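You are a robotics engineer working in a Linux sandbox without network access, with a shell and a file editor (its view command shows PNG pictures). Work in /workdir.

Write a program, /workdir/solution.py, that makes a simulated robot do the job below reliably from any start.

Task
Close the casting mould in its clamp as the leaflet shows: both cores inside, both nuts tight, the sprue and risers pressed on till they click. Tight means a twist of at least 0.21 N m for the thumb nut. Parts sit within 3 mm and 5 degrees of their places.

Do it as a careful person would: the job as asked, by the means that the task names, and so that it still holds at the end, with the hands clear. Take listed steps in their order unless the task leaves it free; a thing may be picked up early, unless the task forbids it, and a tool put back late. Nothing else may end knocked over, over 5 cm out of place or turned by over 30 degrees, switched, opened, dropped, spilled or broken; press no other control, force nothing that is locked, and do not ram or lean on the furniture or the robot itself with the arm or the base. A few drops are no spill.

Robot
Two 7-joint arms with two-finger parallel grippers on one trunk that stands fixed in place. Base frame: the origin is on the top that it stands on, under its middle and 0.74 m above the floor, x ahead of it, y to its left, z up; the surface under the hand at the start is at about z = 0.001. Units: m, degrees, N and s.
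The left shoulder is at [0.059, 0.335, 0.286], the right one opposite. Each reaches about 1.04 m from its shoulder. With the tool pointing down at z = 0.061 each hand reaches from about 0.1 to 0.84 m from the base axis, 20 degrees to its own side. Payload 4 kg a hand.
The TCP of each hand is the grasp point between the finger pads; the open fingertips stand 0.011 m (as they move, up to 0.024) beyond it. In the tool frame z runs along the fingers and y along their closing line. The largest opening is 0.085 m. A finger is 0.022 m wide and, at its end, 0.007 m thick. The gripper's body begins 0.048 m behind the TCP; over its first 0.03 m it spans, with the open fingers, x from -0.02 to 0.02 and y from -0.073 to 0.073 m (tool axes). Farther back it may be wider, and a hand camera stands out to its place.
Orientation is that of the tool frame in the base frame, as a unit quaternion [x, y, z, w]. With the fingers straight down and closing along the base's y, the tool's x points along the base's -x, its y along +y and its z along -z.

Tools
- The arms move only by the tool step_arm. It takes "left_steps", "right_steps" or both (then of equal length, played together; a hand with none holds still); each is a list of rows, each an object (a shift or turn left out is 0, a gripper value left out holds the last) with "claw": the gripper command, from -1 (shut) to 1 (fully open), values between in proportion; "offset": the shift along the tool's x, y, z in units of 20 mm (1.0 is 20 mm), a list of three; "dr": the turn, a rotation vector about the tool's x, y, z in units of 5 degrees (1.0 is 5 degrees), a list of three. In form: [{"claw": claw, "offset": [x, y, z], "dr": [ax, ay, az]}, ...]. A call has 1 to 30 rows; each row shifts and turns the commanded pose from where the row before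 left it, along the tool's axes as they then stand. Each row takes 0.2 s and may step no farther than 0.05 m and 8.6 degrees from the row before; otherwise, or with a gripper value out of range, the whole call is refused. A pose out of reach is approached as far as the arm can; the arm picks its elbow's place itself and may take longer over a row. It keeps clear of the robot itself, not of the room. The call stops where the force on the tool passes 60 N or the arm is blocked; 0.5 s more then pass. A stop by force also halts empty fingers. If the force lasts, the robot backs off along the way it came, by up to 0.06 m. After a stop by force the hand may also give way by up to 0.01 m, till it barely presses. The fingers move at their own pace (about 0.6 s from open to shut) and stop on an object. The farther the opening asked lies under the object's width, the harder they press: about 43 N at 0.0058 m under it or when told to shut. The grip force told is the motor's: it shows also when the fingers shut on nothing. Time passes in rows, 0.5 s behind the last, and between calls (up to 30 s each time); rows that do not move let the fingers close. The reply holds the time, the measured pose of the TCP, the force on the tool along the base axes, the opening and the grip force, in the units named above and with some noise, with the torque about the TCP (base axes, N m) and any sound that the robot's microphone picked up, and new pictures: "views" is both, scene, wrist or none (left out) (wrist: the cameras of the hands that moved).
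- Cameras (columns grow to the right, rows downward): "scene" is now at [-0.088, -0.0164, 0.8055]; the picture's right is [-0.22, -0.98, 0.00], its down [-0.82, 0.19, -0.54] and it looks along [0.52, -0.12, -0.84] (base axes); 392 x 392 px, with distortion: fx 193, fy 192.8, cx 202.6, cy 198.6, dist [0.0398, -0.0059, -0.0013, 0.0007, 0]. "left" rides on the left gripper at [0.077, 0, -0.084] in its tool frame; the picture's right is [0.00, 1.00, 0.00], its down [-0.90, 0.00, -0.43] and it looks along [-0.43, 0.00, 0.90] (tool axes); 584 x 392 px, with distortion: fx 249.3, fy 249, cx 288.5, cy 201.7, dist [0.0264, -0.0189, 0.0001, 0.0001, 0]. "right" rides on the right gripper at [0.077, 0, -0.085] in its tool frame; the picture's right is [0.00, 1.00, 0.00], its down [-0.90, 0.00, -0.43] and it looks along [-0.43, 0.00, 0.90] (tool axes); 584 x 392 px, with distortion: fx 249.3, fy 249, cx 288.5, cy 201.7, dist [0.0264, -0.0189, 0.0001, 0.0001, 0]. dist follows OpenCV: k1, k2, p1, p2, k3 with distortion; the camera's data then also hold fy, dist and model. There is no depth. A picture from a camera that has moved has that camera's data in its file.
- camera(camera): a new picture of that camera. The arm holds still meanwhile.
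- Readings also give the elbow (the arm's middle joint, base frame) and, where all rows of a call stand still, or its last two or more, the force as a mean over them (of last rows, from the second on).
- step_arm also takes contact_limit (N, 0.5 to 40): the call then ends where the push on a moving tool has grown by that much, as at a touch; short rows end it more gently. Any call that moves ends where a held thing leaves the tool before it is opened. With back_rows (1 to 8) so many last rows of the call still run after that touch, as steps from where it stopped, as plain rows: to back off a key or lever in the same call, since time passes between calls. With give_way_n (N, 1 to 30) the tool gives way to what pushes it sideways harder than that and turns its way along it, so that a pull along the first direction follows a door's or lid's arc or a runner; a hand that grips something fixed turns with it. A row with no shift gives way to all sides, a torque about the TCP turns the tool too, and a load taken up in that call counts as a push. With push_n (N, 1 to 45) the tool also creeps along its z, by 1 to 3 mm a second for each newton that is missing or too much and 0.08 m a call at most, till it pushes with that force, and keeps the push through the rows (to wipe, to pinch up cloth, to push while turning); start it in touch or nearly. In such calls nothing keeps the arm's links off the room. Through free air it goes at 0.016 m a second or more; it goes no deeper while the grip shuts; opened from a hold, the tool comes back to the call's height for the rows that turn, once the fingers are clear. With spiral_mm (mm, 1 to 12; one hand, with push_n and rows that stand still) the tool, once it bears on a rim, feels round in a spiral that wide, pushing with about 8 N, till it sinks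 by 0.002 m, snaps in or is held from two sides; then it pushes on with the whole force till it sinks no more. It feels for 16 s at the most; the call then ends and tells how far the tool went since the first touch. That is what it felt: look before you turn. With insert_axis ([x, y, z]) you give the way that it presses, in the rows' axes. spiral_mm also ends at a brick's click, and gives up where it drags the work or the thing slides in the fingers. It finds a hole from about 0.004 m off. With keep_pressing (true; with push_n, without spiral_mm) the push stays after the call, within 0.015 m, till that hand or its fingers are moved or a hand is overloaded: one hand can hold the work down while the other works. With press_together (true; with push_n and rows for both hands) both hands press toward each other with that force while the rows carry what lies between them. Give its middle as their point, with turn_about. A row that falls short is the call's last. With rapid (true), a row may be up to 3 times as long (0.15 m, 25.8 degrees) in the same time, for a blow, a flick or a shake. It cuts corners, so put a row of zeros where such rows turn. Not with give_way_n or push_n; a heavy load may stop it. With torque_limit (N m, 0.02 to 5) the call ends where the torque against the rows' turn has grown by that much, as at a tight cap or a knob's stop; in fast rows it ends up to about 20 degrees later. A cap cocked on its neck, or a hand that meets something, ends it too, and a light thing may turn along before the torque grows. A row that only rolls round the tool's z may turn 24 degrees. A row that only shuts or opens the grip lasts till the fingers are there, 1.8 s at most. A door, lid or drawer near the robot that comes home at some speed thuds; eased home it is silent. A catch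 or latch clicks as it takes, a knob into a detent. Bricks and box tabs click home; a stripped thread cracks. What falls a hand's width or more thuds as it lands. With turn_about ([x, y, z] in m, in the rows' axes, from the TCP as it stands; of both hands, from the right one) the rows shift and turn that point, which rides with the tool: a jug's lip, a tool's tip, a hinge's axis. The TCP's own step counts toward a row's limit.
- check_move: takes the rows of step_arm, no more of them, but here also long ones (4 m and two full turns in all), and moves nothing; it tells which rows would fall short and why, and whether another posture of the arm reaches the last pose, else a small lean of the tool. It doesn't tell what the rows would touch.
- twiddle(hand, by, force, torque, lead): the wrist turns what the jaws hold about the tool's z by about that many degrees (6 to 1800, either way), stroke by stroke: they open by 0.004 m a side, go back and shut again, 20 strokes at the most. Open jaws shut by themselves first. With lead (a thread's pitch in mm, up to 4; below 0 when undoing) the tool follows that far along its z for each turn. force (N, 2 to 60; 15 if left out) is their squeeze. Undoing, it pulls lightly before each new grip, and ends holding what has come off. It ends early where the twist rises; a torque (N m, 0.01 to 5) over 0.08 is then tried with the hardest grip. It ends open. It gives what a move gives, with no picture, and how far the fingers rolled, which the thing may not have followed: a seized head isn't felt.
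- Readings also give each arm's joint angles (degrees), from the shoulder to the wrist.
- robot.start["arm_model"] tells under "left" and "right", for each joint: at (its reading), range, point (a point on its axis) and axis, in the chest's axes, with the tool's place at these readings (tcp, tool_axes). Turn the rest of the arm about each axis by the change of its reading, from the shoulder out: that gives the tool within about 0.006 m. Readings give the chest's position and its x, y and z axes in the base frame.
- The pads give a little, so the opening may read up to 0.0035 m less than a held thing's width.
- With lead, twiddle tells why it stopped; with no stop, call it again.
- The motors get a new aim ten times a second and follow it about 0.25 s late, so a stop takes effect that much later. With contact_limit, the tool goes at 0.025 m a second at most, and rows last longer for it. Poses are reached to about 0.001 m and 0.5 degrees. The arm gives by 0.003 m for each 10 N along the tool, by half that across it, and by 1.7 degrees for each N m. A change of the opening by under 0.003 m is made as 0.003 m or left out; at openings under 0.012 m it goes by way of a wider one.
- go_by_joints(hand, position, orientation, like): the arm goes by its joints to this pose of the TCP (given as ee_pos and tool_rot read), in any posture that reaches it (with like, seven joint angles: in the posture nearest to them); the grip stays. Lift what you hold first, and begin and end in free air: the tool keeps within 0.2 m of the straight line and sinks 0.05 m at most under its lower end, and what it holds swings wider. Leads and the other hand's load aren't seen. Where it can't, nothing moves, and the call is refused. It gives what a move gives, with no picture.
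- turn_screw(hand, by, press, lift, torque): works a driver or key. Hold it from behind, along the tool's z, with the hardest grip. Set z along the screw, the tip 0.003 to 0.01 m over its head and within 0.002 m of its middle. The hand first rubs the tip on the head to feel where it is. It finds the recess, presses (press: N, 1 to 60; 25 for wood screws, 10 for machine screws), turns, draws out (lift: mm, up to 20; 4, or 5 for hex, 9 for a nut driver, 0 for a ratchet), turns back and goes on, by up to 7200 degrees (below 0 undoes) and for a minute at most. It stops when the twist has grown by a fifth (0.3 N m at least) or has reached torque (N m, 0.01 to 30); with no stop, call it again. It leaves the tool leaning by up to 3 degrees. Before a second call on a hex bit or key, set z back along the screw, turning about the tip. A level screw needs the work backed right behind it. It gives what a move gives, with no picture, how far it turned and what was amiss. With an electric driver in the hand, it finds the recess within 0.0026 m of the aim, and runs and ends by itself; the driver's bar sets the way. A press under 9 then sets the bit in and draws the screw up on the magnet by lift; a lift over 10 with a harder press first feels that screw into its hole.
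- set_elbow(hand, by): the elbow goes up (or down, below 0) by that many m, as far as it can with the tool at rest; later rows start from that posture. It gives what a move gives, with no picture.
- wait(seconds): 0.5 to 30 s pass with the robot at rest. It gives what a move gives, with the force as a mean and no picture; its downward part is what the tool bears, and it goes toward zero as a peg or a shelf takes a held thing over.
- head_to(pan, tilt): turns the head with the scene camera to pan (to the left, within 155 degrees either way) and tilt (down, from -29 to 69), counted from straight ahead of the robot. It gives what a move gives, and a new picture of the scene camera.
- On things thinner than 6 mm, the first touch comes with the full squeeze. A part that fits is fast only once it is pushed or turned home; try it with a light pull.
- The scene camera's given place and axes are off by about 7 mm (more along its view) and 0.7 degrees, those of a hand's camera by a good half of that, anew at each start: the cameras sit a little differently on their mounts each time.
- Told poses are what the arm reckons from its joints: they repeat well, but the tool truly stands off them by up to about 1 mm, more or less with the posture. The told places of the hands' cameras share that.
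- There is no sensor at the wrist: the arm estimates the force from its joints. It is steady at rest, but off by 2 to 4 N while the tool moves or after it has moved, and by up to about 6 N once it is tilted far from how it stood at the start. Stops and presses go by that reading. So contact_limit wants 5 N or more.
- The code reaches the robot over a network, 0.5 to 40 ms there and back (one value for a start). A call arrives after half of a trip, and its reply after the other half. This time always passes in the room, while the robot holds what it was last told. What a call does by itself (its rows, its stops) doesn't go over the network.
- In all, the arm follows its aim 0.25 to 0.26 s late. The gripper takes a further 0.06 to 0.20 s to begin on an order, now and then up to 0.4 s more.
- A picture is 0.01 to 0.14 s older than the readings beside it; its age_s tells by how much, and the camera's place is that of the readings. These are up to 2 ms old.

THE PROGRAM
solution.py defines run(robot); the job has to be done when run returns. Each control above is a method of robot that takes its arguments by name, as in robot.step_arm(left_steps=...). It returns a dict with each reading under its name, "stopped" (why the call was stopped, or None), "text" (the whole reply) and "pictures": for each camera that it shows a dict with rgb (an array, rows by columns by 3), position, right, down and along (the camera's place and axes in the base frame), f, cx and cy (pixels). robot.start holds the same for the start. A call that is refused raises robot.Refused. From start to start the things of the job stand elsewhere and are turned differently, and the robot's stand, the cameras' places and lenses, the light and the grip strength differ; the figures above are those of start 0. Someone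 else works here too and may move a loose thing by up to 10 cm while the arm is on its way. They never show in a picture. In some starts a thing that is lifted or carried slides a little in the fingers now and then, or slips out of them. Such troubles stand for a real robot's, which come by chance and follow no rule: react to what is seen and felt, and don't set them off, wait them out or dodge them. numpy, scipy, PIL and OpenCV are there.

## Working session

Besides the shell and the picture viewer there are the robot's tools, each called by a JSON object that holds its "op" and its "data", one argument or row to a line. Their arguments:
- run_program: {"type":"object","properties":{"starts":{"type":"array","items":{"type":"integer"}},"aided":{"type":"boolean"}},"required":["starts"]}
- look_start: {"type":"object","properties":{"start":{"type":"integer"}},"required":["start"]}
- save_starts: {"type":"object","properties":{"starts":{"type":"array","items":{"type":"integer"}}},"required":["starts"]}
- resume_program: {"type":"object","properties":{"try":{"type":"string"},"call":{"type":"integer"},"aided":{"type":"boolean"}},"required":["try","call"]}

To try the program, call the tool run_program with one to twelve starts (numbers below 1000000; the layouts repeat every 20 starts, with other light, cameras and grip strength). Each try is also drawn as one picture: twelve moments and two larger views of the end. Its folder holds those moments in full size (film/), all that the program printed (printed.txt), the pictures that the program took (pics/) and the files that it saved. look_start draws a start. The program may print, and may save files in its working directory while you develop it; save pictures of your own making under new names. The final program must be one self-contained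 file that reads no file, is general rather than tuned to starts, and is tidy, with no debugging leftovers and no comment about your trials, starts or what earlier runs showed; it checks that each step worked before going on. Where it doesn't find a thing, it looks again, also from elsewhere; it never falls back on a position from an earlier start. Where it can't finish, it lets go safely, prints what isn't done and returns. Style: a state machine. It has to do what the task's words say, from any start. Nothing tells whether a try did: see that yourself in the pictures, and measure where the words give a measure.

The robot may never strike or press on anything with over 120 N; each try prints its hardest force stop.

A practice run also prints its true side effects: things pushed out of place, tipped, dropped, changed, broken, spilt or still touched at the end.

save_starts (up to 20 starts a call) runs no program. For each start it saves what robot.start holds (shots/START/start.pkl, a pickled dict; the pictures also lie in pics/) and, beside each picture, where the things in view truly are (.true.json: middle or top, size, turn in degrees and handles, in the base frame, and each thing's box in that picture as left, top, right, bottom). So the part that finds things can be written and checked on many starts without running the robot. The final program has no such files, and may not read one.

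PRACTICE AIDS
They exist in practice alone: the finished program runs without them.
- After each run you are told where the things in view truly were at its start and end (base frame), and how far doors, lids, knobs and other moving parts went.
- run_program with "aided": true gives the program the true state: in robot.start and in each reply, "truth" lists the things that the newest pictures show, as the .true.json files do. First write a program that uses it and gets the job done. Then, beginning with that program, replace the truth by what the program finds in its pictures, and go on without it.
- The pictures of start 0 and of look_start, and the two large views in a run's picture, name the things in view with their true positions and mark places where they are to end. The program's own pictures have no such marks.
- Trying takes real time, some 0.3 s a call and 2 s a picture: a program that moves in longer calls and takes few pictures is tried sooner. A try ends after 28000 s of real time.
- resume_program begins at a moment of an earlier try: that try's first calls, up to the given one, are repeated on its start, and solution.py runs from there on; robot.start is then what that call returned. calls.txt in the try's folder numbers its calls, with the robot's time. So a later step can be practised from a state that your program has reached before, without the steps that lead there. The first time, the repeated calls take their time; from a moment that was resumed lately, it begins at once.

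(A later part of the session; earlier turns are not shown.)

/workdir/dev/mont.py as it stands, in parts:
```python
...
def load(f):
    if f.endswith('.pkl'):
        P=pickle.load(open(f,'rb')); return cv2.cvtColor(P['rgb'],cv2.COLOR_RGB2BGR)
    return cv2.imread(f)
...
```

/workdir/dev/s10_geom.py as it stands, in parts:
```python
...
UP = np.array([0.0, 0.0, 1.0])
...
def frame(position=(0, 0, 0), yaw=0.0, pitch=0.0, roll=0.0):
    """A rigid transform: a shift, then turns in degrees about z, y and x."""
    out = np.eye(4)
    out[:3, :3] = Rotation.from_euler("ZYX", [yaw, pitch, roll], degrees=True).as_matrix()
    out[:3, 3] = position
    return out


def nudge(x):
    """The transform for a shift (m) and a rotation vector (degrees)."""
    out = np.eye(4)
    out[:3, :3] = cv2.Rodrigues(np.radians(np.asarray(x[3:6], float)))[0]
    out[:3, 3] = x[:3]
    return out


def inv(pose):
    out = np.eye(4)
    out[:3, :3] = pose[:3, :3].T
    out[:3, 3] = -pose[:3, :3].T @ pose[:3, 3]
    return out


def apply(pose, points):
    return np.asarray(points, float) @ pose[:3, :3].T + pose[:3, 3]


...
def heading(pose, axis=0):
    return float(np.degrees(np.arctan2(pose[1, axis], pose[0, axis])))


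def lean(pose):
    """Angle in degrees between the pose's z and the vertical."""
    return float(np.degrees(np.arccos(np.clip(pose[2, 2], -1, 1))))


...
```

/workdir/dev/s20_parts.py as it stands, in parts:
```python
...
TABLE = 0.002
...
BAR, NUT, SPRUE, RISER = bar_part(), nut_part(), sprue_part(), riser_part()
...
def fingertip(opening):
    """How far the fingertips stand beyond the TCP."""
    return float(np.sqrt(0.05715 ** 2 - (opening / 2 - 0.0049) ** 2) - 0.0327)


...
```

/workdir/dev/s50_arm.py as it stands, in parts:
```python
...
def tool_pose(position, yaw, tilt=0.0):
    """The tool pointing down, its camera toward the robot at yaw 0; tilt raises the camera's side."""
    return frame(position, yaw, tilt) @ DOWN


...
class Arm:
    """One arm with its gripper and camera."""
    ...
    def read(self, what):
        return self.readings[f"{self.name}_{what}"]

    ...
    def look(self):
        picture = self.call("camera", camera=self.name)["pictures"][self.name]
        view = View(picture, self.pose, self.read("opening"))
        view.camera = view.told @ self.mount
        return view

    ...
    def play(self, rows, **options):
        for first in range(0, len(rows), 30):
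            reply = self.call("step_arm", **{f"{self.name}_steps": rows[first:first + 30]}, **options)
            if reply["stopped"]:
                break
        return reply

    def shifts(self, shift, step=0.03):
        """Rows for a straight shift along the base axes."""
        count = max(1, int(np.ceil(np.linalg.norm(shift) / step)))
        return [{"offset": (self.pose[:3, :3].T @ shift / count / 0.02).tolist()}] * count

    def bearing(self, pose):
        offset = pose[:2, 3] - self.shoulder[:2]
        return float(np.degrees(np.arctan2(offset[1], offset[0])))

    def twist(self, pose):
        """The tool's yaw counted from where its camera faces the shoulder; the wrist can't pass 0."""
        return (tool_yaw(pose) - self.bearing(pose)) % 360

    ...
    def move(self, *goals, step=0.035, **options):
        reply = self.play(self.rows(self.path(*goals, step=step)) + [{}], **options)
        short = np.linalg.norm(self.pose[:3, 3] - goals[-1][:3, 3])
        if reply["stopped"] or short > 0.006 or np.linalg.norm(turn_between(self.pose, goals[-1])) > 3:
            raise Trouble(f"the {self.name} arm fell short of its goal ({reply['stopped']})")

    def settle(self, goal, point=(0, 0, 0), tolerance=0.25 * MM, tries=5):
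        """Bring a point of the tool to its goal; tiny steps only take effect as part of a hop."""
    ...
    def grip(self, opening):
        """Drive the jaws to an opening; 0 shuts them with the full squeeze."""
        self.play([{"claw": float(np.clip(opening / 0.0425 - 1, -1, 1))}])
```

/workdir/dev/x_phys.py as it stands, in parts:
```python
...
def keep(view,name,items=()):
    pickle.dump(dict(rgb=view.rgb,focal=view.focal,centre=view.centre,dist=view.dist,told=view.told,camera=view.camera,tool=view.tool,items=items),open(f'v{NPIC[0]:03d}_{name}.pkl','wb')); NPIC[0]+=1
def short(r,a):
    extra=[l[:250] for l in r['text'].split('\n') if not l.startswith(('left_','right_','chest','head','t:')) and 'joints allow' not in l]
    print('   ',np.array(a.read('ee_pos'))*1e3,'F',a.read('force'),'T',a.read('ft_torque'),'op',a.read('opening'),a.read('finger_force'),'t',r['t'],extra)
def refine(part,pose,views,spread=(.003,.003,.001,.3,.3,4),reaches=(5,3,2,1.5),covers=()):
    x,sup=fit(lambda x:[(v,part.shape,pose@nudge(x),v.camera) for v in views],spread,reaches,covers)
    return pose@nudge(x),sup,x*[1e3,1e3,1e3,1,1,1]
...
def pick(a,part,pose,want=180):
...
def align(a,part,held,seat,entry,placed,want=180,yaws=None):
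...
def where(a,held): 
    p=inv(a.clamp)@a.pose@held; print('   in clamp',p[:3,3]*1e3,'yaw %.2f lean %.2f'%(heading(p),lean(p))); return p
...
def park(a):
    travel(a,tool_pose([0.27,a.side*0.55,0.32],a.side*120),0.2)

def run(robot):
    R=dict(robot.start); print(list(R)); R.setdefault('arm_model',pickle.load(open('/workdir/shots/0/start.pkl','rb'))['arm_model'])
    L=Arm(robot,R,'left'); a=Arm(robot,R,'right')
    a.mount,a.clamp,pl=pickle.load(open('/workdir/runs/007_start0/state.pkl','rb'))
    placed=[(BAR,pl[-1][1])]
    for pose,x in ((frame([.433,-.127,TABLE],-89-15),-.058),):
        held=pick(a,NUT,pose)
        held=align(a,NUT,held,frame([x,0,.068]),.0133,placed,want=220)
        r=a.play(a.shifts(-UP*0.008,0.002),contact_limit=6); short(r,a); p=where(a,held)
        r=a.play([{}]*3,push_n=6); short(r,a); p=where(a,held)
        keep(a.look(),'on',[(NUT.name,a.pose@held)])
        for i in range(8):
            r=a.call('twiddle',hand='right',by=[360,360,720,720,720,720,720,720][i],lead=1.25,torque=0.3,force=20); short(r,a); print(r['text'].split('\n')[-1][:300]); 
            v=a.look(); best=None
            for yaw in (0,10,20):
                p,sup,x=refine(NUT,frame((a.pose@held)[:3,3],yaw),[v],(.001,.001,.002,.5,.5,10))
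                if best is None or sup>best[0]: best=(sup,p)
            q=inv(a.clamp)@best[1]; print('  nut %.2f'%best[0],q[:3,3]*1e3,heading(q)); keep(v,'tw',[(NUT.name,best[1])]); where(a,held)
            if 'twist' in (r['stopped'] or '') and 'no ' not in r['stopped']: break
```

{"op": "resume_program", "data": {
  "try": "runs/007_start0",
  "call": 153,
  "aided": true
}}

```text
start 0: the program ran to its end; ended at 471 s after 32 calls; force stops 0; side effects: none; picture: runs/008_start0/film.png
truly, at the start (base frame, m): lower mould half middle [0.232, 0.109, 0.014], turned -102.0 degrees; window core middle [0.329, 0.09, 0.014], turned -66.0 degrees; window core middle [0.284, -0.008, 0.014], turned -108.0 degrees; upper mould half middle [0.375, 0.165, 0.016], turned 159.0 degrees; clamp bar middle [0.216, -0.109, 0.011], turned 13.0 degrees; thumb nut middle [0.235, -0.205, 0.01], turned 119.0 degrees; vent riser middle [0.224, 0.021, 0.009], turned -132.0 degrees; thumb nut middle [0.433, -0.127, 0.01], turned -89.0 degrees; vent riser middle [0.419, -0.052, 0.009], turned 176.0 degrees; pouring sprue middle [0.383, -0.233, 0.017], turned -103.0 degrees; mould leaflet middle [0.592, -0.005, 0.133], turned -90.0 degrees; model coal wagon middle [0.368, 0.325, 0.016], turned -94.0 degrees; model railway signal middle [0.443, 0.349, 0.028], turned -90.0 degrees; loft floor middle [0.393, -0.346, 0.019], turned -87.0 degrees; sluice gate middle [0.298, -0.326, 0.022], turned -94.0 degrees; short stone wall middle [0.228, -0.301, 0.026], turned 0.0 degrees
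truly, at the end (base frame, m): lower mould half middle [0.338, -0.005, 0.024], turned -90.0 degrees; window core middle [0.338, -0.017, 0.035], turned -90.0 degrees; window core middle [0.339, 0.007, 0.035], turned 0.0 degrees; upper mould half middle [0.339, -0.005, 0.046], turned -91.0 degrees; clamp bar middle [0.338, -0.007, 0.078], turned 91.0 degrees; thumb nut middle [0.235, -0.205, 0.01], turned 119.0 degrees; vent riser middle [0.224, 0.021, 0.009], turned -132.0 degrees; thumb nut middle [0.338, -0.063, 0.076], turned 65.0 degrees; vent riser middle [0.419, -0.052, 0.009], turned 176.0 degrees; pouring sprue middle [0.383, -0.233, 0.017], turned -103.0 degrees; mould leaflet middle [0.592, -0.005, 0.133], turned -90.0 degrees; short stone wall middle [0.228, -0.301, 0.026], turned 0.0 degrees; sluice gate middle [0.298, -0.326, 0.022], turned -94.0 degrees; loft floor middle [0.393, -0.346, 0.019], turned -87.0 degrees; short stone wall middle [0.228, -0.351, 0.026], turned 0.0 degrees; viaduct deck middle [0.213, 0.635, 0.013], turned -90.0 degrees
', 'right_ee_pos', 'right_tool_rot', 'right_force', 'right_ft_torque', 'right_opening', 'right_finger_force', 'right_joint angles', 'right_elbow', 'chest position', 'chest axes', 'head pan, tilt', 'taken', 'truth', 'pictures', 'arm_model']
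 found thumb nut 0.90 [ 0.13  0.72  0.63  0.01 -0.02 -0.04] [ 433.67 -127.3     2.63]
    [ 433.3 -127.3   33.9] F [-0.7, 0.9, -0.4] T [-0.53, -0.06, 0.2] op 0.0415 0.1 t 225.6 []
    [ 433.3 -127.4   33.9] F [-0.8, 0.9, -0.4] T [-0.56, -0.1, 0.2] op 0.028 42.4 t 227.9 []
 held 1.00 [ 0.26 -0.2   0.1  -0.44 -0.1   0.05] [-0.17  0.14 31.17] [-0.42 -0.28 -0.1 ]
 held 0.97 [-0.3   0.28 -0.09 -0.27  0.16 -0.  ] [ 0.13  0.42 31.26] [-0.68 -0.12 -0.1 ]
   sees clamp 1.00 [ 0.04 -0.58 -0.13  0.   -0.   -0.07]
   sees clamp bar 0.90 [ 0.05 -0.77 -0.63 -0.   -0.   -0.05]
   settled [ 0.31 -0.28  0.35] [ 0.13 -0.2   0.13]
    [337.7 -63.4 109.5] F [0.3, 1.1, 2.1] T [-0.33, 0.06, -0.15] op 0.0275 43.1 t 239.3 []
   in clamp [-58.18  -0.61  76.25] yaw 179.81 lean 0.24
    [337.7 -63.4 109.5] F [-0.4, 0.5, 5.3] T [-0.33, 0.05, -0.2] op 0.0275 43.6 t 240.4 []
   in clamp [-58.18  -0.61  76.25] yaw 179.81 lean 0.24
    [337.7 -63.3 108.1] F [-0.3, 1.7, -0.8] T [-0.41, 0.03, -0.08] op 0.0408 0.0 t 263.6 ['fingers rolled: 360.0', 'strokes: 3']
strokes: 3
  nut 0.97 [-58.29   0.07  74.62] -83.60261235791852
   in clamp [-58.43   0.23  74.84] yaw -0.19 lean 1.52
    [337.6 -63.1 107.2] F [0.4, 1.4, -1.6] T [-0.32, 0.14, -0.04] op 0.0408 0.0 t 296.5 ['fingers rolled: 360.0', 'strokes: 4']
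strokes: 4
  nut 0.97 [-57.97  -0.11  73.54] -83.25673837005723
   in clamp [-58.32   0.16  73.94] yaw -0.35 lean 1.82
    [337.4 -63.3 105.3] F [0.2, 0.9, -0.2] T [-0.45, 0.03, 0.0] op 0.0408 0.1 t 355.8 ['fingers rolled: 720.0', 'strokes: 6']
strokes: 6
  nut 0.98 [-58.36  -0.3   71.08] -83.13947966985022
   in clamp [-58.52  -0.26  72.05] yaw -0.51 lean 2.96
    [337.6 -63.2 102.9] F [0.5, -0.1, -0.1] T [-0.08, 0.1, 0.0] op 0.0408 0.0 t 415.8 ['fingers rolled: 720.0', 'strokes: 6']
strokes: 6
  nut 0.97 [-58.34  -0.02  68.51] -82.77825276730024
   in clamp [-58.42  -0.46  69.65] yaw -0.84 lean 2.96
    [337.1 -63.7 102.9] F [1.0, 1.4, -1.9] T [-0.47, 0.27, -0.13] op 0.0413 0.2 t 471.2 ['fingers rolled: 579.0', 'strokes: 6', 'stopped: the twist at the wrist rose to the torque asked for']
stopped: the twist at the wrist rose to the torque asked for
  nut 0.93 [-58.63  -0.09  66.97] -72.82032837277843
   in clamp [-58.95  -0.31  69.66] yaw -4.32 lean 3.61
```

```bash
cd /workdir; R=runs/008_start0; ls $R $R/film | tr '\n' ' '; python3 dev/show.py $R/v003* $R/v004* $R/v008* $R/v009* -F -c 2 -s 584 -n; python3 -c "
import cv2
im=cv2.imread('$R/film.png');print(im.shape)"
```

```text
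runs/008_start0: calls.txt film film.png pics printed.txt solution.py v000_a.pkl v001_b.pkl v002_held.pkl v003_hover.pkl v004_on.pkl v005_tw.pkl v006_tw.pkl v007_tw.pkl v008_tw.pkl v009_tw.pkl  runs/008_start0/film: 00_0s.png 01_23s.png 02_38s.png 03_66s.png 04_89s.png 05_110s.png 06_130s.png 07_161s.png 08_193s.png 09_229s.png 10_356s.png 11_471s.png (1000, 1280, 3)
```

View /workdir/a.png

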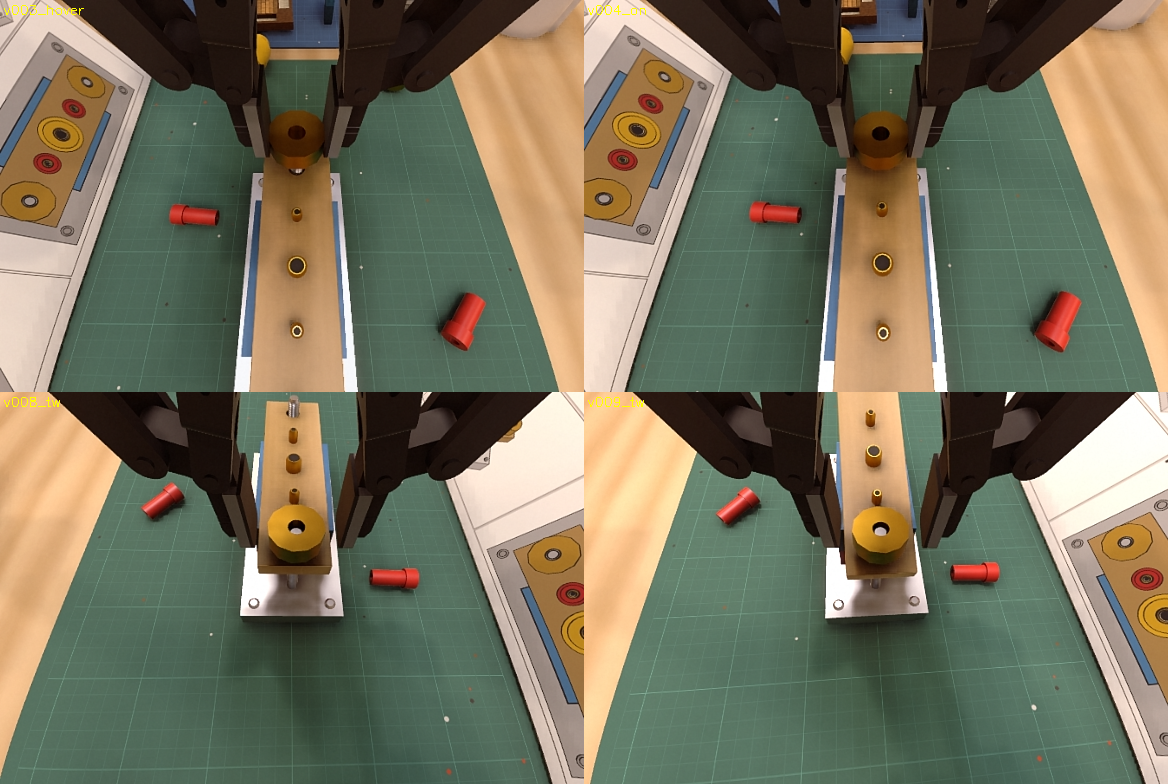

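View /workdir/runs/008_start0/film.png

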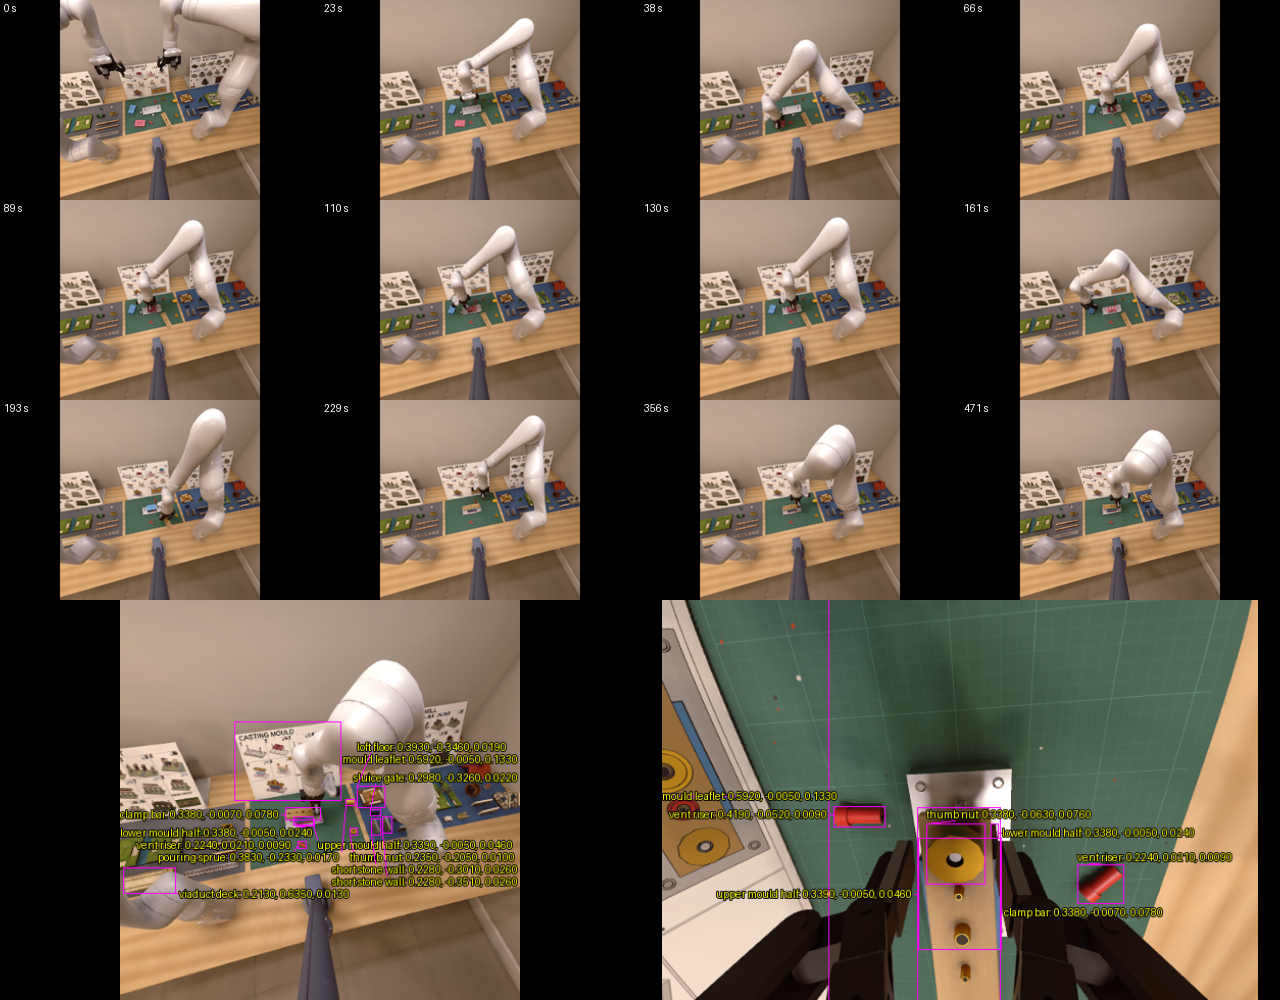

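```bash
cd /workdir; python3 - <<'E'
s=open('dev/x_phys.py').read()
s=s[:s.index('def run(robot)')]
s+='''
def nutpose(a,x,z):
    v=a.look(); best=None
    for yaw in (0,10,20):
        p,sup,_=refine(NUT,a.clamp@frame([x,0,z],yaw),[v],(.0005,.0005,.002,.2,.2,10))
        if best is None or sup>best[0]: best=(sup,p)
    q=inv(a.clamp)@best[1]; print('  nut %.2f'%best[0],q[:3,3]*1e3,heading(q)); keep(v,'tw',[(NUT.name,best[1])]); return q
def roll(deg,lead=0,n=None):
    n=n or int(np.ceil(abs(deg)/20))
    return [{'dr':[0,0,deg/n/5],'offset':[0,0,lead*deg/360/n/20]}]*n
def overnut(a,x,z,twist):
    p=apply(a.clamp,[x,0,z+NUT.tips+0.001+fingertip(NUT.width)])
    return tool_pose(p,a.bearing(frame(p))+twist)
def rundown(a,x,z,zend):
    while z>zend+1e-4:
        deg=min(240,(z-zend)/.00125*360)
        a.grip(0.038)
        g=overnut(a,x,z,300); a.move(g); a.settle(g,tolerance=.0005,tries=2)
        r=a.play([{'claw':.025/.0425-1}]); short(r,a)
        r=a.play(roll(deg,1.25),torque_limit=0.35); short(r,a); print('    twist',a.twist(a.pose),lean(a.pose))
        z-=deg/360*.00125
        if r['stopped']: break
    a.grip(0.038); a.play([{}])
    return nutpose(a,x,z)
def run(robot):
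    R=dict(robot.start)
    L=Arm(robot,R,'left'); A=Arm(robot,R,'right')
    A.mount,A.clamp,pl=pickle.load(open('/workdir/runs/007_start0/state.pkl','rb'))
    L.mount=nudge([-.000634,.004245,.002024,.079,-.022,-.015]); L.clamp=A.clamp
    placed=[(BAR,pl[-1][1])]
    for a,pose,x in ((A,frame([.433,-.127,TABLE],-89-15),-.058),(L,frame([.235,-.205,TABLE],119-15),.058)):
        held=pick(a,NUT,pose)
        held=align(a,NUT,held,frame([x,0,.068]),.0133,placed,want=220)
        r=a.play(a.shifts(-UP*0.012,0.002),contact_limit=6); short(r,a); p=where(a,held)
        r=a.play([{}]*3,push_n=5); short(r,a); p=where(a,held)
        r=a.play(roll(120,1.25),torque_limit=0.35); short(r,a); p=where(a,held)
        a.grip(0.038); a.play([{}]); q=nutpose(a,x,p[2,3])
        q=rundown(a,x,q[2,3],.0688)
        if a is A: park(a)
    x=.058
    g=overnut(a,x,.0685,300); a.move(g); a.settle(g); r=a.play([{'claw':-1}]); short(r,a)
    for i in range(20):
        r=a.play(roll(14,1.25)+[{}]); print(i*14+14,'%.1f'%a.twist(a.pose),a.read('ft_torque'),a.read('force'),a.read('opening'),r.get('sound'))
        if abs(a.read('ft_torque')[2])>0.5: break
    a.grip(0.038); r=a.play([{}]); short(r,a); nutpose(a,x,.068)
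'''
open('dev/x_phys.py','w').write(s)
E
cat dev/s10_geom.py dev/s20_parts.py dev/s30_view.py dev/s50_arm.py dev/x_phys.py > solution.py; python3 -c "import solution"
```

```text
(no output)
```

{"op": "resume_program", "data": {
  "try": "runs/007_start0",
  "call": 153,
  "aided": true
}}

```text
start 0: the program ran to its end; ended at 457 s after 140 calls; force stops 0; side effects: none; picture: runs/009_start0/film.png
truly, at the start (base frame, m): lower mould half middle [0.232, 0.109, 0.014], turned -102.0 degrees; window core middle [0.329, 0.09, 0.014], turned -66.0 degrees; window core middle [0.284, -0.008, 0.014], turned -108.0 degrees; upper mould half middle [0.375, 0.165, 0.016], turned 159.0 degrees; clamp bar middle [0.216, -0.109, 0.011], turned 13.0 degrees; thumb nut middle [0.235, -0.205, 0.01], turned 119.0 degrees; vent riser middle [0.224, 0.021, 0.009], turned -132.0 degrees; thumb nut middle [0.433, -0.127, 0.01], turned -89.0 degrees; vent riser middle [0.419, -0.052, 0.009], turned 176.0 degrees; pouring sprue middle [0.383, -0.233, 0.017], turned -103.0 degrees; mould leaflet middle [0.592, -0.005, 0.133], turned -90.0 degrees; model coal wagon middle [0.368, 0.325, 0.016], turned -94.0 degrees; model railway signal middle [0.443, 0.349, 0.028], turned -90.0 degrees; loft floor middle [0.393, -0.346, 0.019], turned -87.0 degrees; sluice gate middle [0.298, -0.326, 0.022], turned -94.0 degrees; short stone wall middle [0.228, -0.301, 0.026], turned 0.0 degrees
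truly, at the end (base frame, m): lower mould half middle [0.338, -0.005, 0.024], turned -91.0 degrees; upper mould half middle [0.338, -0.005, 0.046], turned -91.0 degrees; clamp bar middle [0.338, -0.004, 0.069], turned 90.0 degrees; thumb nut middle [0.338, 0.053, 0.083], turned -47.0 degrees; vent riser middle [0.224, 0.021, 0.009], turned -132.0 degrees; thumb nut middle [0.338, -0.063, 0.078], turned 82.0 degrees; vent riser middle [0.419, -0.052, 0.009], turned 176.0 degrees; pouring sprue middle [0.383, -0.233, 0.017], turned -103.0 degrees; mould leaflet middle [0.592, -0.005, 0.133], turned -90.0 degrees; model coal wagon middle [0.368, 0.325, 0.016], turned -94.0 degrees; model poplar tree middle [0.333, -0.461, 0.039], turned -85.0 degrees; stone window wall middle [0.248, -0.441, 0.026], turned -92.0 degrees; millstone middle [0.203, -0.561, 0.008], turned -90.0 degrees; stone door wall middle [0.198, -0.441, 0.026], turned -88.0 degrees; model railway signal middle [0.443, 0.349, 0.028], turned -90.0 degrees; scenic mill base middle [0.323, -0.631, 0.027], turned -90.0 degrees
ol changed by as much as was asked; the commanded pose now lies on the row's line, as far along as the tool got"]
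   in clamp [58.24  0.25 82.26] yaw 90.06 lean 0.12
    [336.6  52.9 112.3] F [-1.2, 4.6, 8.7] T [0.09, 0.45, 0.18] op 0.0267 43.1 t 399.1 []
   in clamp [58.67  0.09 79.66] yaw 90.17 lean 0.25
    [337.7  53.8 111.6] F [1.2, 5.2, 7.3] T [0.08, 0.28, 0.07] op 0.0267 42.8 t 401.2 []
   in clamp [57.6  -0.81 78.96] yaw -30.13 lean 3.65
  nut 0.91 [58.59  0.17 79.9 ] 6.986944849200949
    [339.1  52.6 116.7] F [1.8, 0.8, 1.5] T [-0.05, 0.35, 0.18] op 0.0253 0.2 t 412.6 []
    [338.   53.  115.9] F [1.9, 2.1, 3.4] T [-0.03, 0.46, 0.08] op 0.0255 1.3 t 416.6 []
    twist 59.62780126807251 179.74369413597498
    [338.6  53.  115.5] F [0.3, 1.0, 3.9] T [0.02, -0.02, 0.01] op 0.022 1.7 t 428.0 []
    [337.8  52.3 116.1] F [-0.1, 2.3, 2.2] T [-0.17, 0.19, 0.07] op 0.0248 0.4 t 429.1 ['stopped in row 2 (left hand): the held thing left the tool; the commanded pose is now the measured one']
    twist 278.80450998472014 179.88545640560184
  nut 0.89 [58.33  0.32 77.93] 9.368480011395269
    [338.   53.1 103. ] F [-0.5, 1.8, -2.5] T [-0.07, 0.17, 0.03] op 0.0267 42.6 t 434.8 []
14 285.9 [-0.02, 0.12, 0.06] [0.2, 0.4, -0.9] 0.0267 None
28 272.0 [-0.05, 0.06, -0.04] [0.6, 0.8, -1.3] 0.0267 None
42 257.8 [-0.16, 0.35, 0.03] [1.8, 1.3, -2.4] 0.0267 None
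56 243.9 [-0.01, 0.25, 0.13] [-0.1, 0.1, -2.8] 0.0267 None
70 229.8 [0.04, 0.3, -0.03] [1.1, 1.3, -2.5] 0.0267 None
84 215.6 [0.18, 0.31, -0.01] [0.6, -0.4, -2.8] 0.0267 None
98 201.9 [0.01, 0.08, 0.02] [0.6, 0.9, -2.0] 0.0267 None
112 187.8 [-0.14, 0.06, 0.14] [-0.1, 1.9, -1.1] 0.0267 None
126 173.9 [-0.14, 0.01, 0.06] [0.1, 2.1, -2.1] 0.0267 None
140 159.8 [0.09, 0.4, -0.03] [2.1, 0.4, -2.1] 0.0267 None
154 145.8 [-0.21, 0.09, 0.09] [0.5, 2.4, -2.0] 0.0267 None
168 132.0 [-0.02, 0.32, 0.12] [2.0, 1.1, -1.7] 0.0267 None
182 118.0 [-0.03, 0.38, 0.04] [1.9, 1.4, -1.7] 0.0267 None
196 104.1 [-0.28, 0.39, 0.05] [1.5, 3.0, -1.8] 0.0267 None
210 90.0 [-0.07, 0.38, 0.12] [2.0, 1.4, -2.0] 0.0267 None
224 75.7 [0.02, 0.2, 0.06] [2.3, 0.0, -4.9] 0.0267 None
238 61.8 [0.03, 0.23, -0.1] [1.1, -0.2, -6.1] 0.0267 None
252 48.0 [-0.01, 0.37, -0.06] [1.9, 1.4, -5.0] 0.0267 None
266 33.9 [-0.08, 0.21, 0.01] [1.0, 1.2, -6.2] 0.0267 None
280 19.8 [-0.01, 0.12, 0.02] [0.7, 1.2, -6.2] 0.0267 None
    [337.8  53.  102.8] F [-0.6, 1.3, -2.5] T [-0.12, 0.03, 0.09] op 0.038 0.1 t 456.9 []
  nut 0.40 [58.39  0.   66.56] 23.5421936773165
```

```bash
cd /workdir; cat runs/009_start0/printed.txt | cut -c1-200 | sed 's/ (right hand): the force on the tool.*//' | head -64
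```

```text
 found thumb nut 0.89 [ 0.28  0.45 -0.23 -0.02 -0.02 -0.05] [ 433.37 -127.38    1.77]
    [ 434.  -127.1   32.7] F [-0.1, 0.1, -0.8] T [-0.28, 0.09, -0.04] op 0.0415 0.0 t 228.2 []
    [ 434.  -127.1   32.8] F [-0.3, 0.2, -0.5] T [-0.3, 0.08, -0.05] op 0.028 42.6 t 230.5 []
 held 1.00 [-0.04  1.04  0.21 -0.02 -0.27  0.19] [-0.26  0.43 30.82] [-0.15 -0.06  0.04]
 held 0.94 [-0.   -0.3   0.08 -0.06  0.08  0.04] [-0.26  0.13 30.74] [-0.21  0.03  0.08]
   sees clamp 1.00 [-0.06 -0.22 -0.23  0.   -0.01 -0.03]
   sees clamp bar 0.89 [-0.23 -0.43 -0.66 -0.   -0.   -0.06]
   settled [ 0.19  0.49 -0.44] [ 0.2  -0.11 -0.17]
    [337.7 -62.1 108.1] F [-0.7, -1.0, 0.2] T [-0.14, -0.01, 0.07] op 0.0272 42.6 t 242.5 ["stopped in row 6
   in clamp [-57.32  -0.09  75.36] yaw 179.83 lean 0.34
    [337.6 -62.1 108.1] F [-1.0, 0.1, 4.5] T [-0.16, 0.0, 0.07] op 0.0272 42.8 t 243.6 []
   in clamp [-57.32   0.01  75.36] yaw 179.92 lean 0.34
    [339.  -63.5 107.5] F [0.5, -1.0, 4.3] T [-0.41, 0.07, 0.04] op 0.0267 43.0 t 245.5 []
   in clamp [-58.4   -0.86  74.76] yaw 60.05 lean 0.57
  nut 0.95 [-58.32  -0.13  75.54] 8.469292791952372
    [338.1 -62.9 109.7] F [-0.1, 1.8, -0.3] T [-0.51, 0.0, 0.0] op 0.0285 20.0 t 256.2 []
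    [338.2 -62.6 109.6] F [-1.1, -0.4, 1.4] T [-0.29, -0.08, -0.05] op 0.0267 19.7 t 260.5 []
    twist 59.72323793966774 179.83787579461324
    [337.8 -63.  108.7] F [-0.8, 0.1, 0.5] T [-0.31, 0.04, -0.1] op 0.0288 20.6 t 269.8 []
    [337.9 -62.5 108.8] F [1.0, 2.7, 0.9] T [-0.17, 0.08, -0.26] op 0.0267 20.0 t 275.4 []
    twist 60.16441284316397 179.83796139942734
    [337.9 -63.2 108.4] F [-0.2, 0.8, -1.0] T [-0.42, 0.04, -0.07] op 0.0288 19.9 t 286.2 []
    [338.  -63.  107.6] F [-0.6, 1.1, -0.5] T [-0.45, 0.03, -0.17] op 0.0285 20.0 t 290.6 []
    twist 59.654477605646264 179.83797557273786
    [337.4 -63.  106.9] F [-0.3, 0.4, -0.4] T [-0.18, -0.07, 0.0] op 0.0288 20.8 t 302.5 []
    [337.9 -63.3 106.1] F [0.0, -0.6, -0.9] T [-0.01, -0.03, -0.06] op 0.0288 20.0 t 306.9 []
    twist 59.926881466875955 179.8853807953107
    [337.8 -63.1 105.7] F [0.3, 0.7, 0.6] T [-0.34, 0.03, 0.01] op 0.0267 16.5 t 316.2 []
    [338.1 -63.  104.7] F [0.9, 0.5, -0.6] T [-0.14, 0.18, -0.09] op 0.0267 16.5 t 320.5 []
    twist 60.48890472976922 179.8853720216942
    [338.  -63.1 106.4] F [0.4, 0.3, 1.1] T [-0.41, 0.01, 0.0] op 0.0288 19.9 t 332.2 []
    [338.1 -63.1 105.7] F [-1.4, -0.8, 2.0] T [-0.22, -0.12, -0.05] op 0.0285 19.1 t 336.6 []
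    twist 59.76560208076802 179.8853608367328
    [338.2 -63.1 104.8] F [-0.5, 0.7, -1.2] T [-0.49, -0.03, -0.05] op 0.0288 20.6 t 345.9 []
    [338.1 -62.9 104. ] F [0.7, -0.5, -1.1] T [-0.12, 0.1, -0.16] op 0.0288 21.2 t 350.2 []
    twist 60.22703796800829 179.88542136854403
    [338.3 -63.  103.2] F [0.2, 0.1, 0.0] T [-0.31, 0.12, -0.12] op 0.0267 20.7 t 360.9 []
    [337.8 -62.9 102.7] F [-0.9, 0.6, -0.7] T [-0.26, -0.16, -0.09] op 0.0267 19.9 t 367.1 []
    twist 60.19621000862389 179.83796139942734
  nut 0.87 [-58.07  -0.48  68.89] 6.88414546598993
 found thumb nut 0.71 [ 0.43 -0.98  3.98 -0.03  0.02 -0.57] [ 235.84 -204.34    5.98]
    [ 235.8 -204.5   37. ] F [1.6, 1.9, -1.4] T [-0.16, 0.29, 0.17] op 0.042 0.0 t 386.4 []
    [ 236.1 -204.    37. ] F [2.1, 0.3, -0.4] T [-0.12, 0.43, 0.13] op 0.0267 43.3 t 388.3 []
 held 0.99 [ 0.34 -0.78  0.25  0.03 -0.78  0.48] [-0.15 -0.46 30.77] [-0.01 -0.92  0.68]
 held 0.93 [-0.96 -0.35  0.11 -0.12 -0.79  0.4 ] [ 0.81 -0.82 30.68] [-0.14 -1.72  1.08]
   sees clamp 0.71 [ 0.49 -0.31  1.98 -0.   -0.    0.42]
   sees clamp bar 0.76 [-0.05  0.26  2.85  0.03 -0.01  0.55]
   settled [0.01 0.04 0.26] [-0.03 -0.    0.05]
    [336.5  52.6 114.9] F [1.5, 1.0, -2.5] T [-0.05, 0.33, 0.12] op 0.0267 42.7 t 398.0 ["stopped in row 3 (left hand): the force on the tool changed by as much as was asked; the commanded pose now li
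   in clamp [58.24  0.25 82.26] yaw 90.06 lean 0.12
    [336.6  52.9 112.3] F [-1.2, 4.6, 8.7] T [0.09, 0.45, 0.18] op 0.0267 43.1 t 399.1 []
   in clamp [58.67  0.09 79.66] yaw 90.17 lean 0.25
    [337.7  53.8 111.6] F [1.2, 5.2, 7.3] T [0.08, 0.28, 0.07] op 0.0267 42.8 t 401.2 []
   in clamp [57.6  -0.81 78.96] yaw -30.13 lean 3.65
  nut 0.91 [58.59  0.17 79.9 ] 6.986944849200949
    [339.1  52.6 116.7] F [1.8, 0.8, 1.5] T [-0.05, 0.35, 0.18] op 0.0253 0.2 t 412.6 []
    [338.   53.  115.9] F [1.9, 2.1, 3.4] T [-0.03, 0.46, 0.08] op 0.0255 1.3 t 416.6 []
    twist 59.62780126807251 179.74369413597498
    [338.6  53.  115.5] F [0.3, 1.0, 3.9] T [0.02, -0.02, 0.01] op 0.022 1.7 t 428.0 []
    [337.8  52.3 116.1] F [-0.1, 2.3, 2.2] T [-0.17, 0.19, 0.07] op 0.0248 0.4 t 429.1 ['stopped in row 2 (left hand): the held thing left the tool; the commanded pose is now the measured one']
    twist 278.80450998472014 179.88545640560184
  nut 0.89 [58.33  0.32 77.93] 9.368480011395269
    [338.   53.1 103. ] F [-0.5, 1.8, -2.5] T [-0.07, 0.17, 0.03] op 0.0267 42.6 t 434.8 []
14 285.9 [-0.02, 0.12, 0.06] [0.2, 0.4, -0.9] 0.0267 None
```

```bash
cd /workdir; ls; ls dev runs; cat dev/s10_geom.py
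```

```text
a.png
b.png
dev
m1.png
m2.png
pics
runs
shots
solution.py
start0
tab.py
dev:
ba.py
ba_left.pkl
ba_right.pkl
lib0.py
lib1.py
meas.py
meas2.py
mont.py
s10_geom.py
s20_parts.py
s30_view.py
s50_arm.py
show.py
x_phys.py

runs:
002_start1
003_start0
004_start0
005_start0
006_start0
007_start0
008_start0
009_start0
from dataclasses import dataclass
from functools import lru_cache

import cv2
import numpy as np
from scipy.spatial.transform import Rotation

MM = 0.001
UP = np.array([0.0, 0.0, 1.0])


# ---------------------------------------------------------------- geometry

def frame(position=(0, 0, 0), yaw=0.0, pitch=0.0, roll=0.0):
    """A rigid transform: a shift, then turns in degrees about z, y and x."""
    out = np.eye(4)
    out[:3, :3] = Rotation.from_euler("ZYX", [yaw, pitch, roll], degrees=True).as_matrix()
    out[:3, 3] = position
    return out


def nudge(x):
    """The transform for a shift (m) and a rotation vector (degrees)."""
    out = np.eye(4)
    out[:3, :3] = cv2.Rodrigues(np.radians(np.asarray(x[3:6], float)))[0]
    out[:3, 3] = x[:3]
    return out


def inv(pose):
    out = np.eye(4)
    out[:3, :3] = pose[:3, :3].T
    out[:3, 3] = -pose[:3, :3].T @ pose[:3, 3]
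    return out


def apply(pose, points):
    return np.asarray(points, float) @ pose[:3, :3].T + pose[:3, 3]


def shifted(pose, shift):
    """The pose moved along the base axes."""
    out = pose.copy()
    out[:3, 3] += shift
    return out


def unit(v):
    return v / np.maximum(np.linalg.norm(v, axis=-1, keepdims=True), 1e-12)


def turn_between(a, b):
    """Rotation vector in degrees, in a's axes, that turns pose a into pose b."""
    return Rotation.from_matrix(a[:3, :3].T @ b[:3, :3]).as_rotvec(degrees=True)


def heading(pose, axis=0):
    return float(np.degrees(np.arctan2(pose[1, axis], pose[0, axis])))


def lean(pose):
    """Angle in degrees between the pose's z and the vertical."""
    return float(np.degrees(np.arccos(np.clip(pose[2, 2], -1, 1))))


def wrap(angle, period=360.0):
    return (angle + period / 2) % period - period / 2


def rectangle(length, width, x=0.0, y=0.0):
    return np.array([[1, 1], [-1, 1], [-1, -1], [1, -1]]) * [length / 2, width / 2] + [x, y]


def circle(diameter, x=0.0, y=0.0, sides=24):
    a = np.arange(sides) * 2 * np.pi / sides
    return np.c_[np.cos(a), np.sin(a)] * diameter / 2 + [x, y]


class Shape:
    """A part as convex solids and sampled edges. It is built in mm and kept in m."""

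    def __init__(self, spacing=2.0):
        self.spacing = spacing
        self.samples = np.zeros((0, 13))  # point, tangent, both face normals, outline only
        self.solids = []
        self.hulls = []                   # the corners of each solid
        self.wire = np.zeros((0, 3))      # points along all edges of the solids

    def _edge(self, a, b, normal_a, normal_b, outline_only=False):
        length = np.linalg.norm(b - a)
        margin = min(0.8 / length, 0.25) if length > 2 * self.spacing else 0.0
        count = max(1, int(length / self.spacing + 0.37))
        along = margin + (1 - 2 * margin) * (np.arange(count) + 0.5) / count
        rest = np.r_[unit(b - a), normal_a, normal_b, outline_only]
        rows = np.c_[(a + along[:, None] * (b - a)) * MM, np.tile(rest, (count, 1))]
        self.samples = np.vstack([self.samples, rows])

    def solid(self, outline, z0, z1, top=None, edges="foot side top"):
        """A prism over the outline, or a frustum if the top outline differs."""
        low = np.c_[outline, np.full(len(outline), z0)]
        high = np.c_[outline if top is None else top, np.full(len(outline), z1)]
        normals = unit(np.cross(np.roll(low, -1, 0) - low, high - low))
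        for i, normal in enumerate(normals):
            j = (i + 1) % len(low)
            if "foot" in edges:
                self._edge(low[i], low[j], normal, -UP)
            if "top" in edges:
                self._edge(high[i], high[j], normal, UP)
            if "side" in edges:
                self._edge(low[i], high[i], normal, normals[i - 1], len(low) > 4)
        offsets = np.r_[(normals * low).sum(1), z1, -z0] * MM
        self.solids.append((np.vstack([normals, UP, -UP]), offsets))
        self.hulls.append(np.vstack([low, high]) * MM)
        for a, b in ((low, high), (low, np.roll(low, 1, 0)), (high, np.roll(high, 1, 0))):
            count = int(np.linalg.norm(b - a, axis=1).max() / 3 / self.spacing) + 2
            self.wire = np.vstack([self.wire, np.linspace(a, b, count).reshape(-1, 3) * MM])
        return self

    def rim(self, outline, z, facing=1):
        """The edge of an opening or a mark in a level face."""
        points = np.c_[outline, np.full(len(outline), z)]
        for a, b in zip(points, np.roll(points, -1, 0)):
            self._edge(a, b, facing * UP, facing * UP)
        return self

    def distance(self, points):
        """At least how far the nearest of the points is from the shape."""
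        return min((points @ normals.T - offsets).max(1).min() for normals, offsets in self.solids)

    def hides(self, points, eye, margin=-0.2 * MM):
        """Which points the shape covers when seen from the eye (all in its own frame)."""
        hidden = np.zeros(len(points), bool)
        for normals, offsets in self.solids:
            start = points @ normals.T - offsets - margin
            end = eye @ normals.T - offsets - margin
            cross = start / np.where(np.abs(start - end) < 1e-12, 1e-12, start - end)
            enter = np.where(start > end, cross, 0).max(1).clip(0)
            leave = np.where(start > end, 1, cross).min(1).clip(None, 1)
            hidden |= enter < leave
        return hidden

    def seen_from(self, eye):
        """Indices of the edge samples that show from the eye."""
        points = self.samples[:, :3]
        sight = unit(eye - points)
        front_a = (self.samples[:, 6:9] * sight).sum(1) > 0
        front_b = (self.samples[:, 9:12] * sight).sum(1) > 0
        shown = np.where(self.samples[:, 12] > 0, front_a != front_b, front_a | front_b)
        index = np.flatnonzero(shown)
        return index[~self.hides(points[index], eye)]


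def gap(shape_a, pose_a, shape_b, pose_b):
    """At least how far two shapes are apart; below zero they overlap."""
    a_in_b = inv(pose_b) @ pose_a
    return min(shape_b.distance(apply(a_in_b, shape_a.wire)),
               shape_a.distance(apply(inv(a_in_b), np.vstack(shape_b.hulls))))
```

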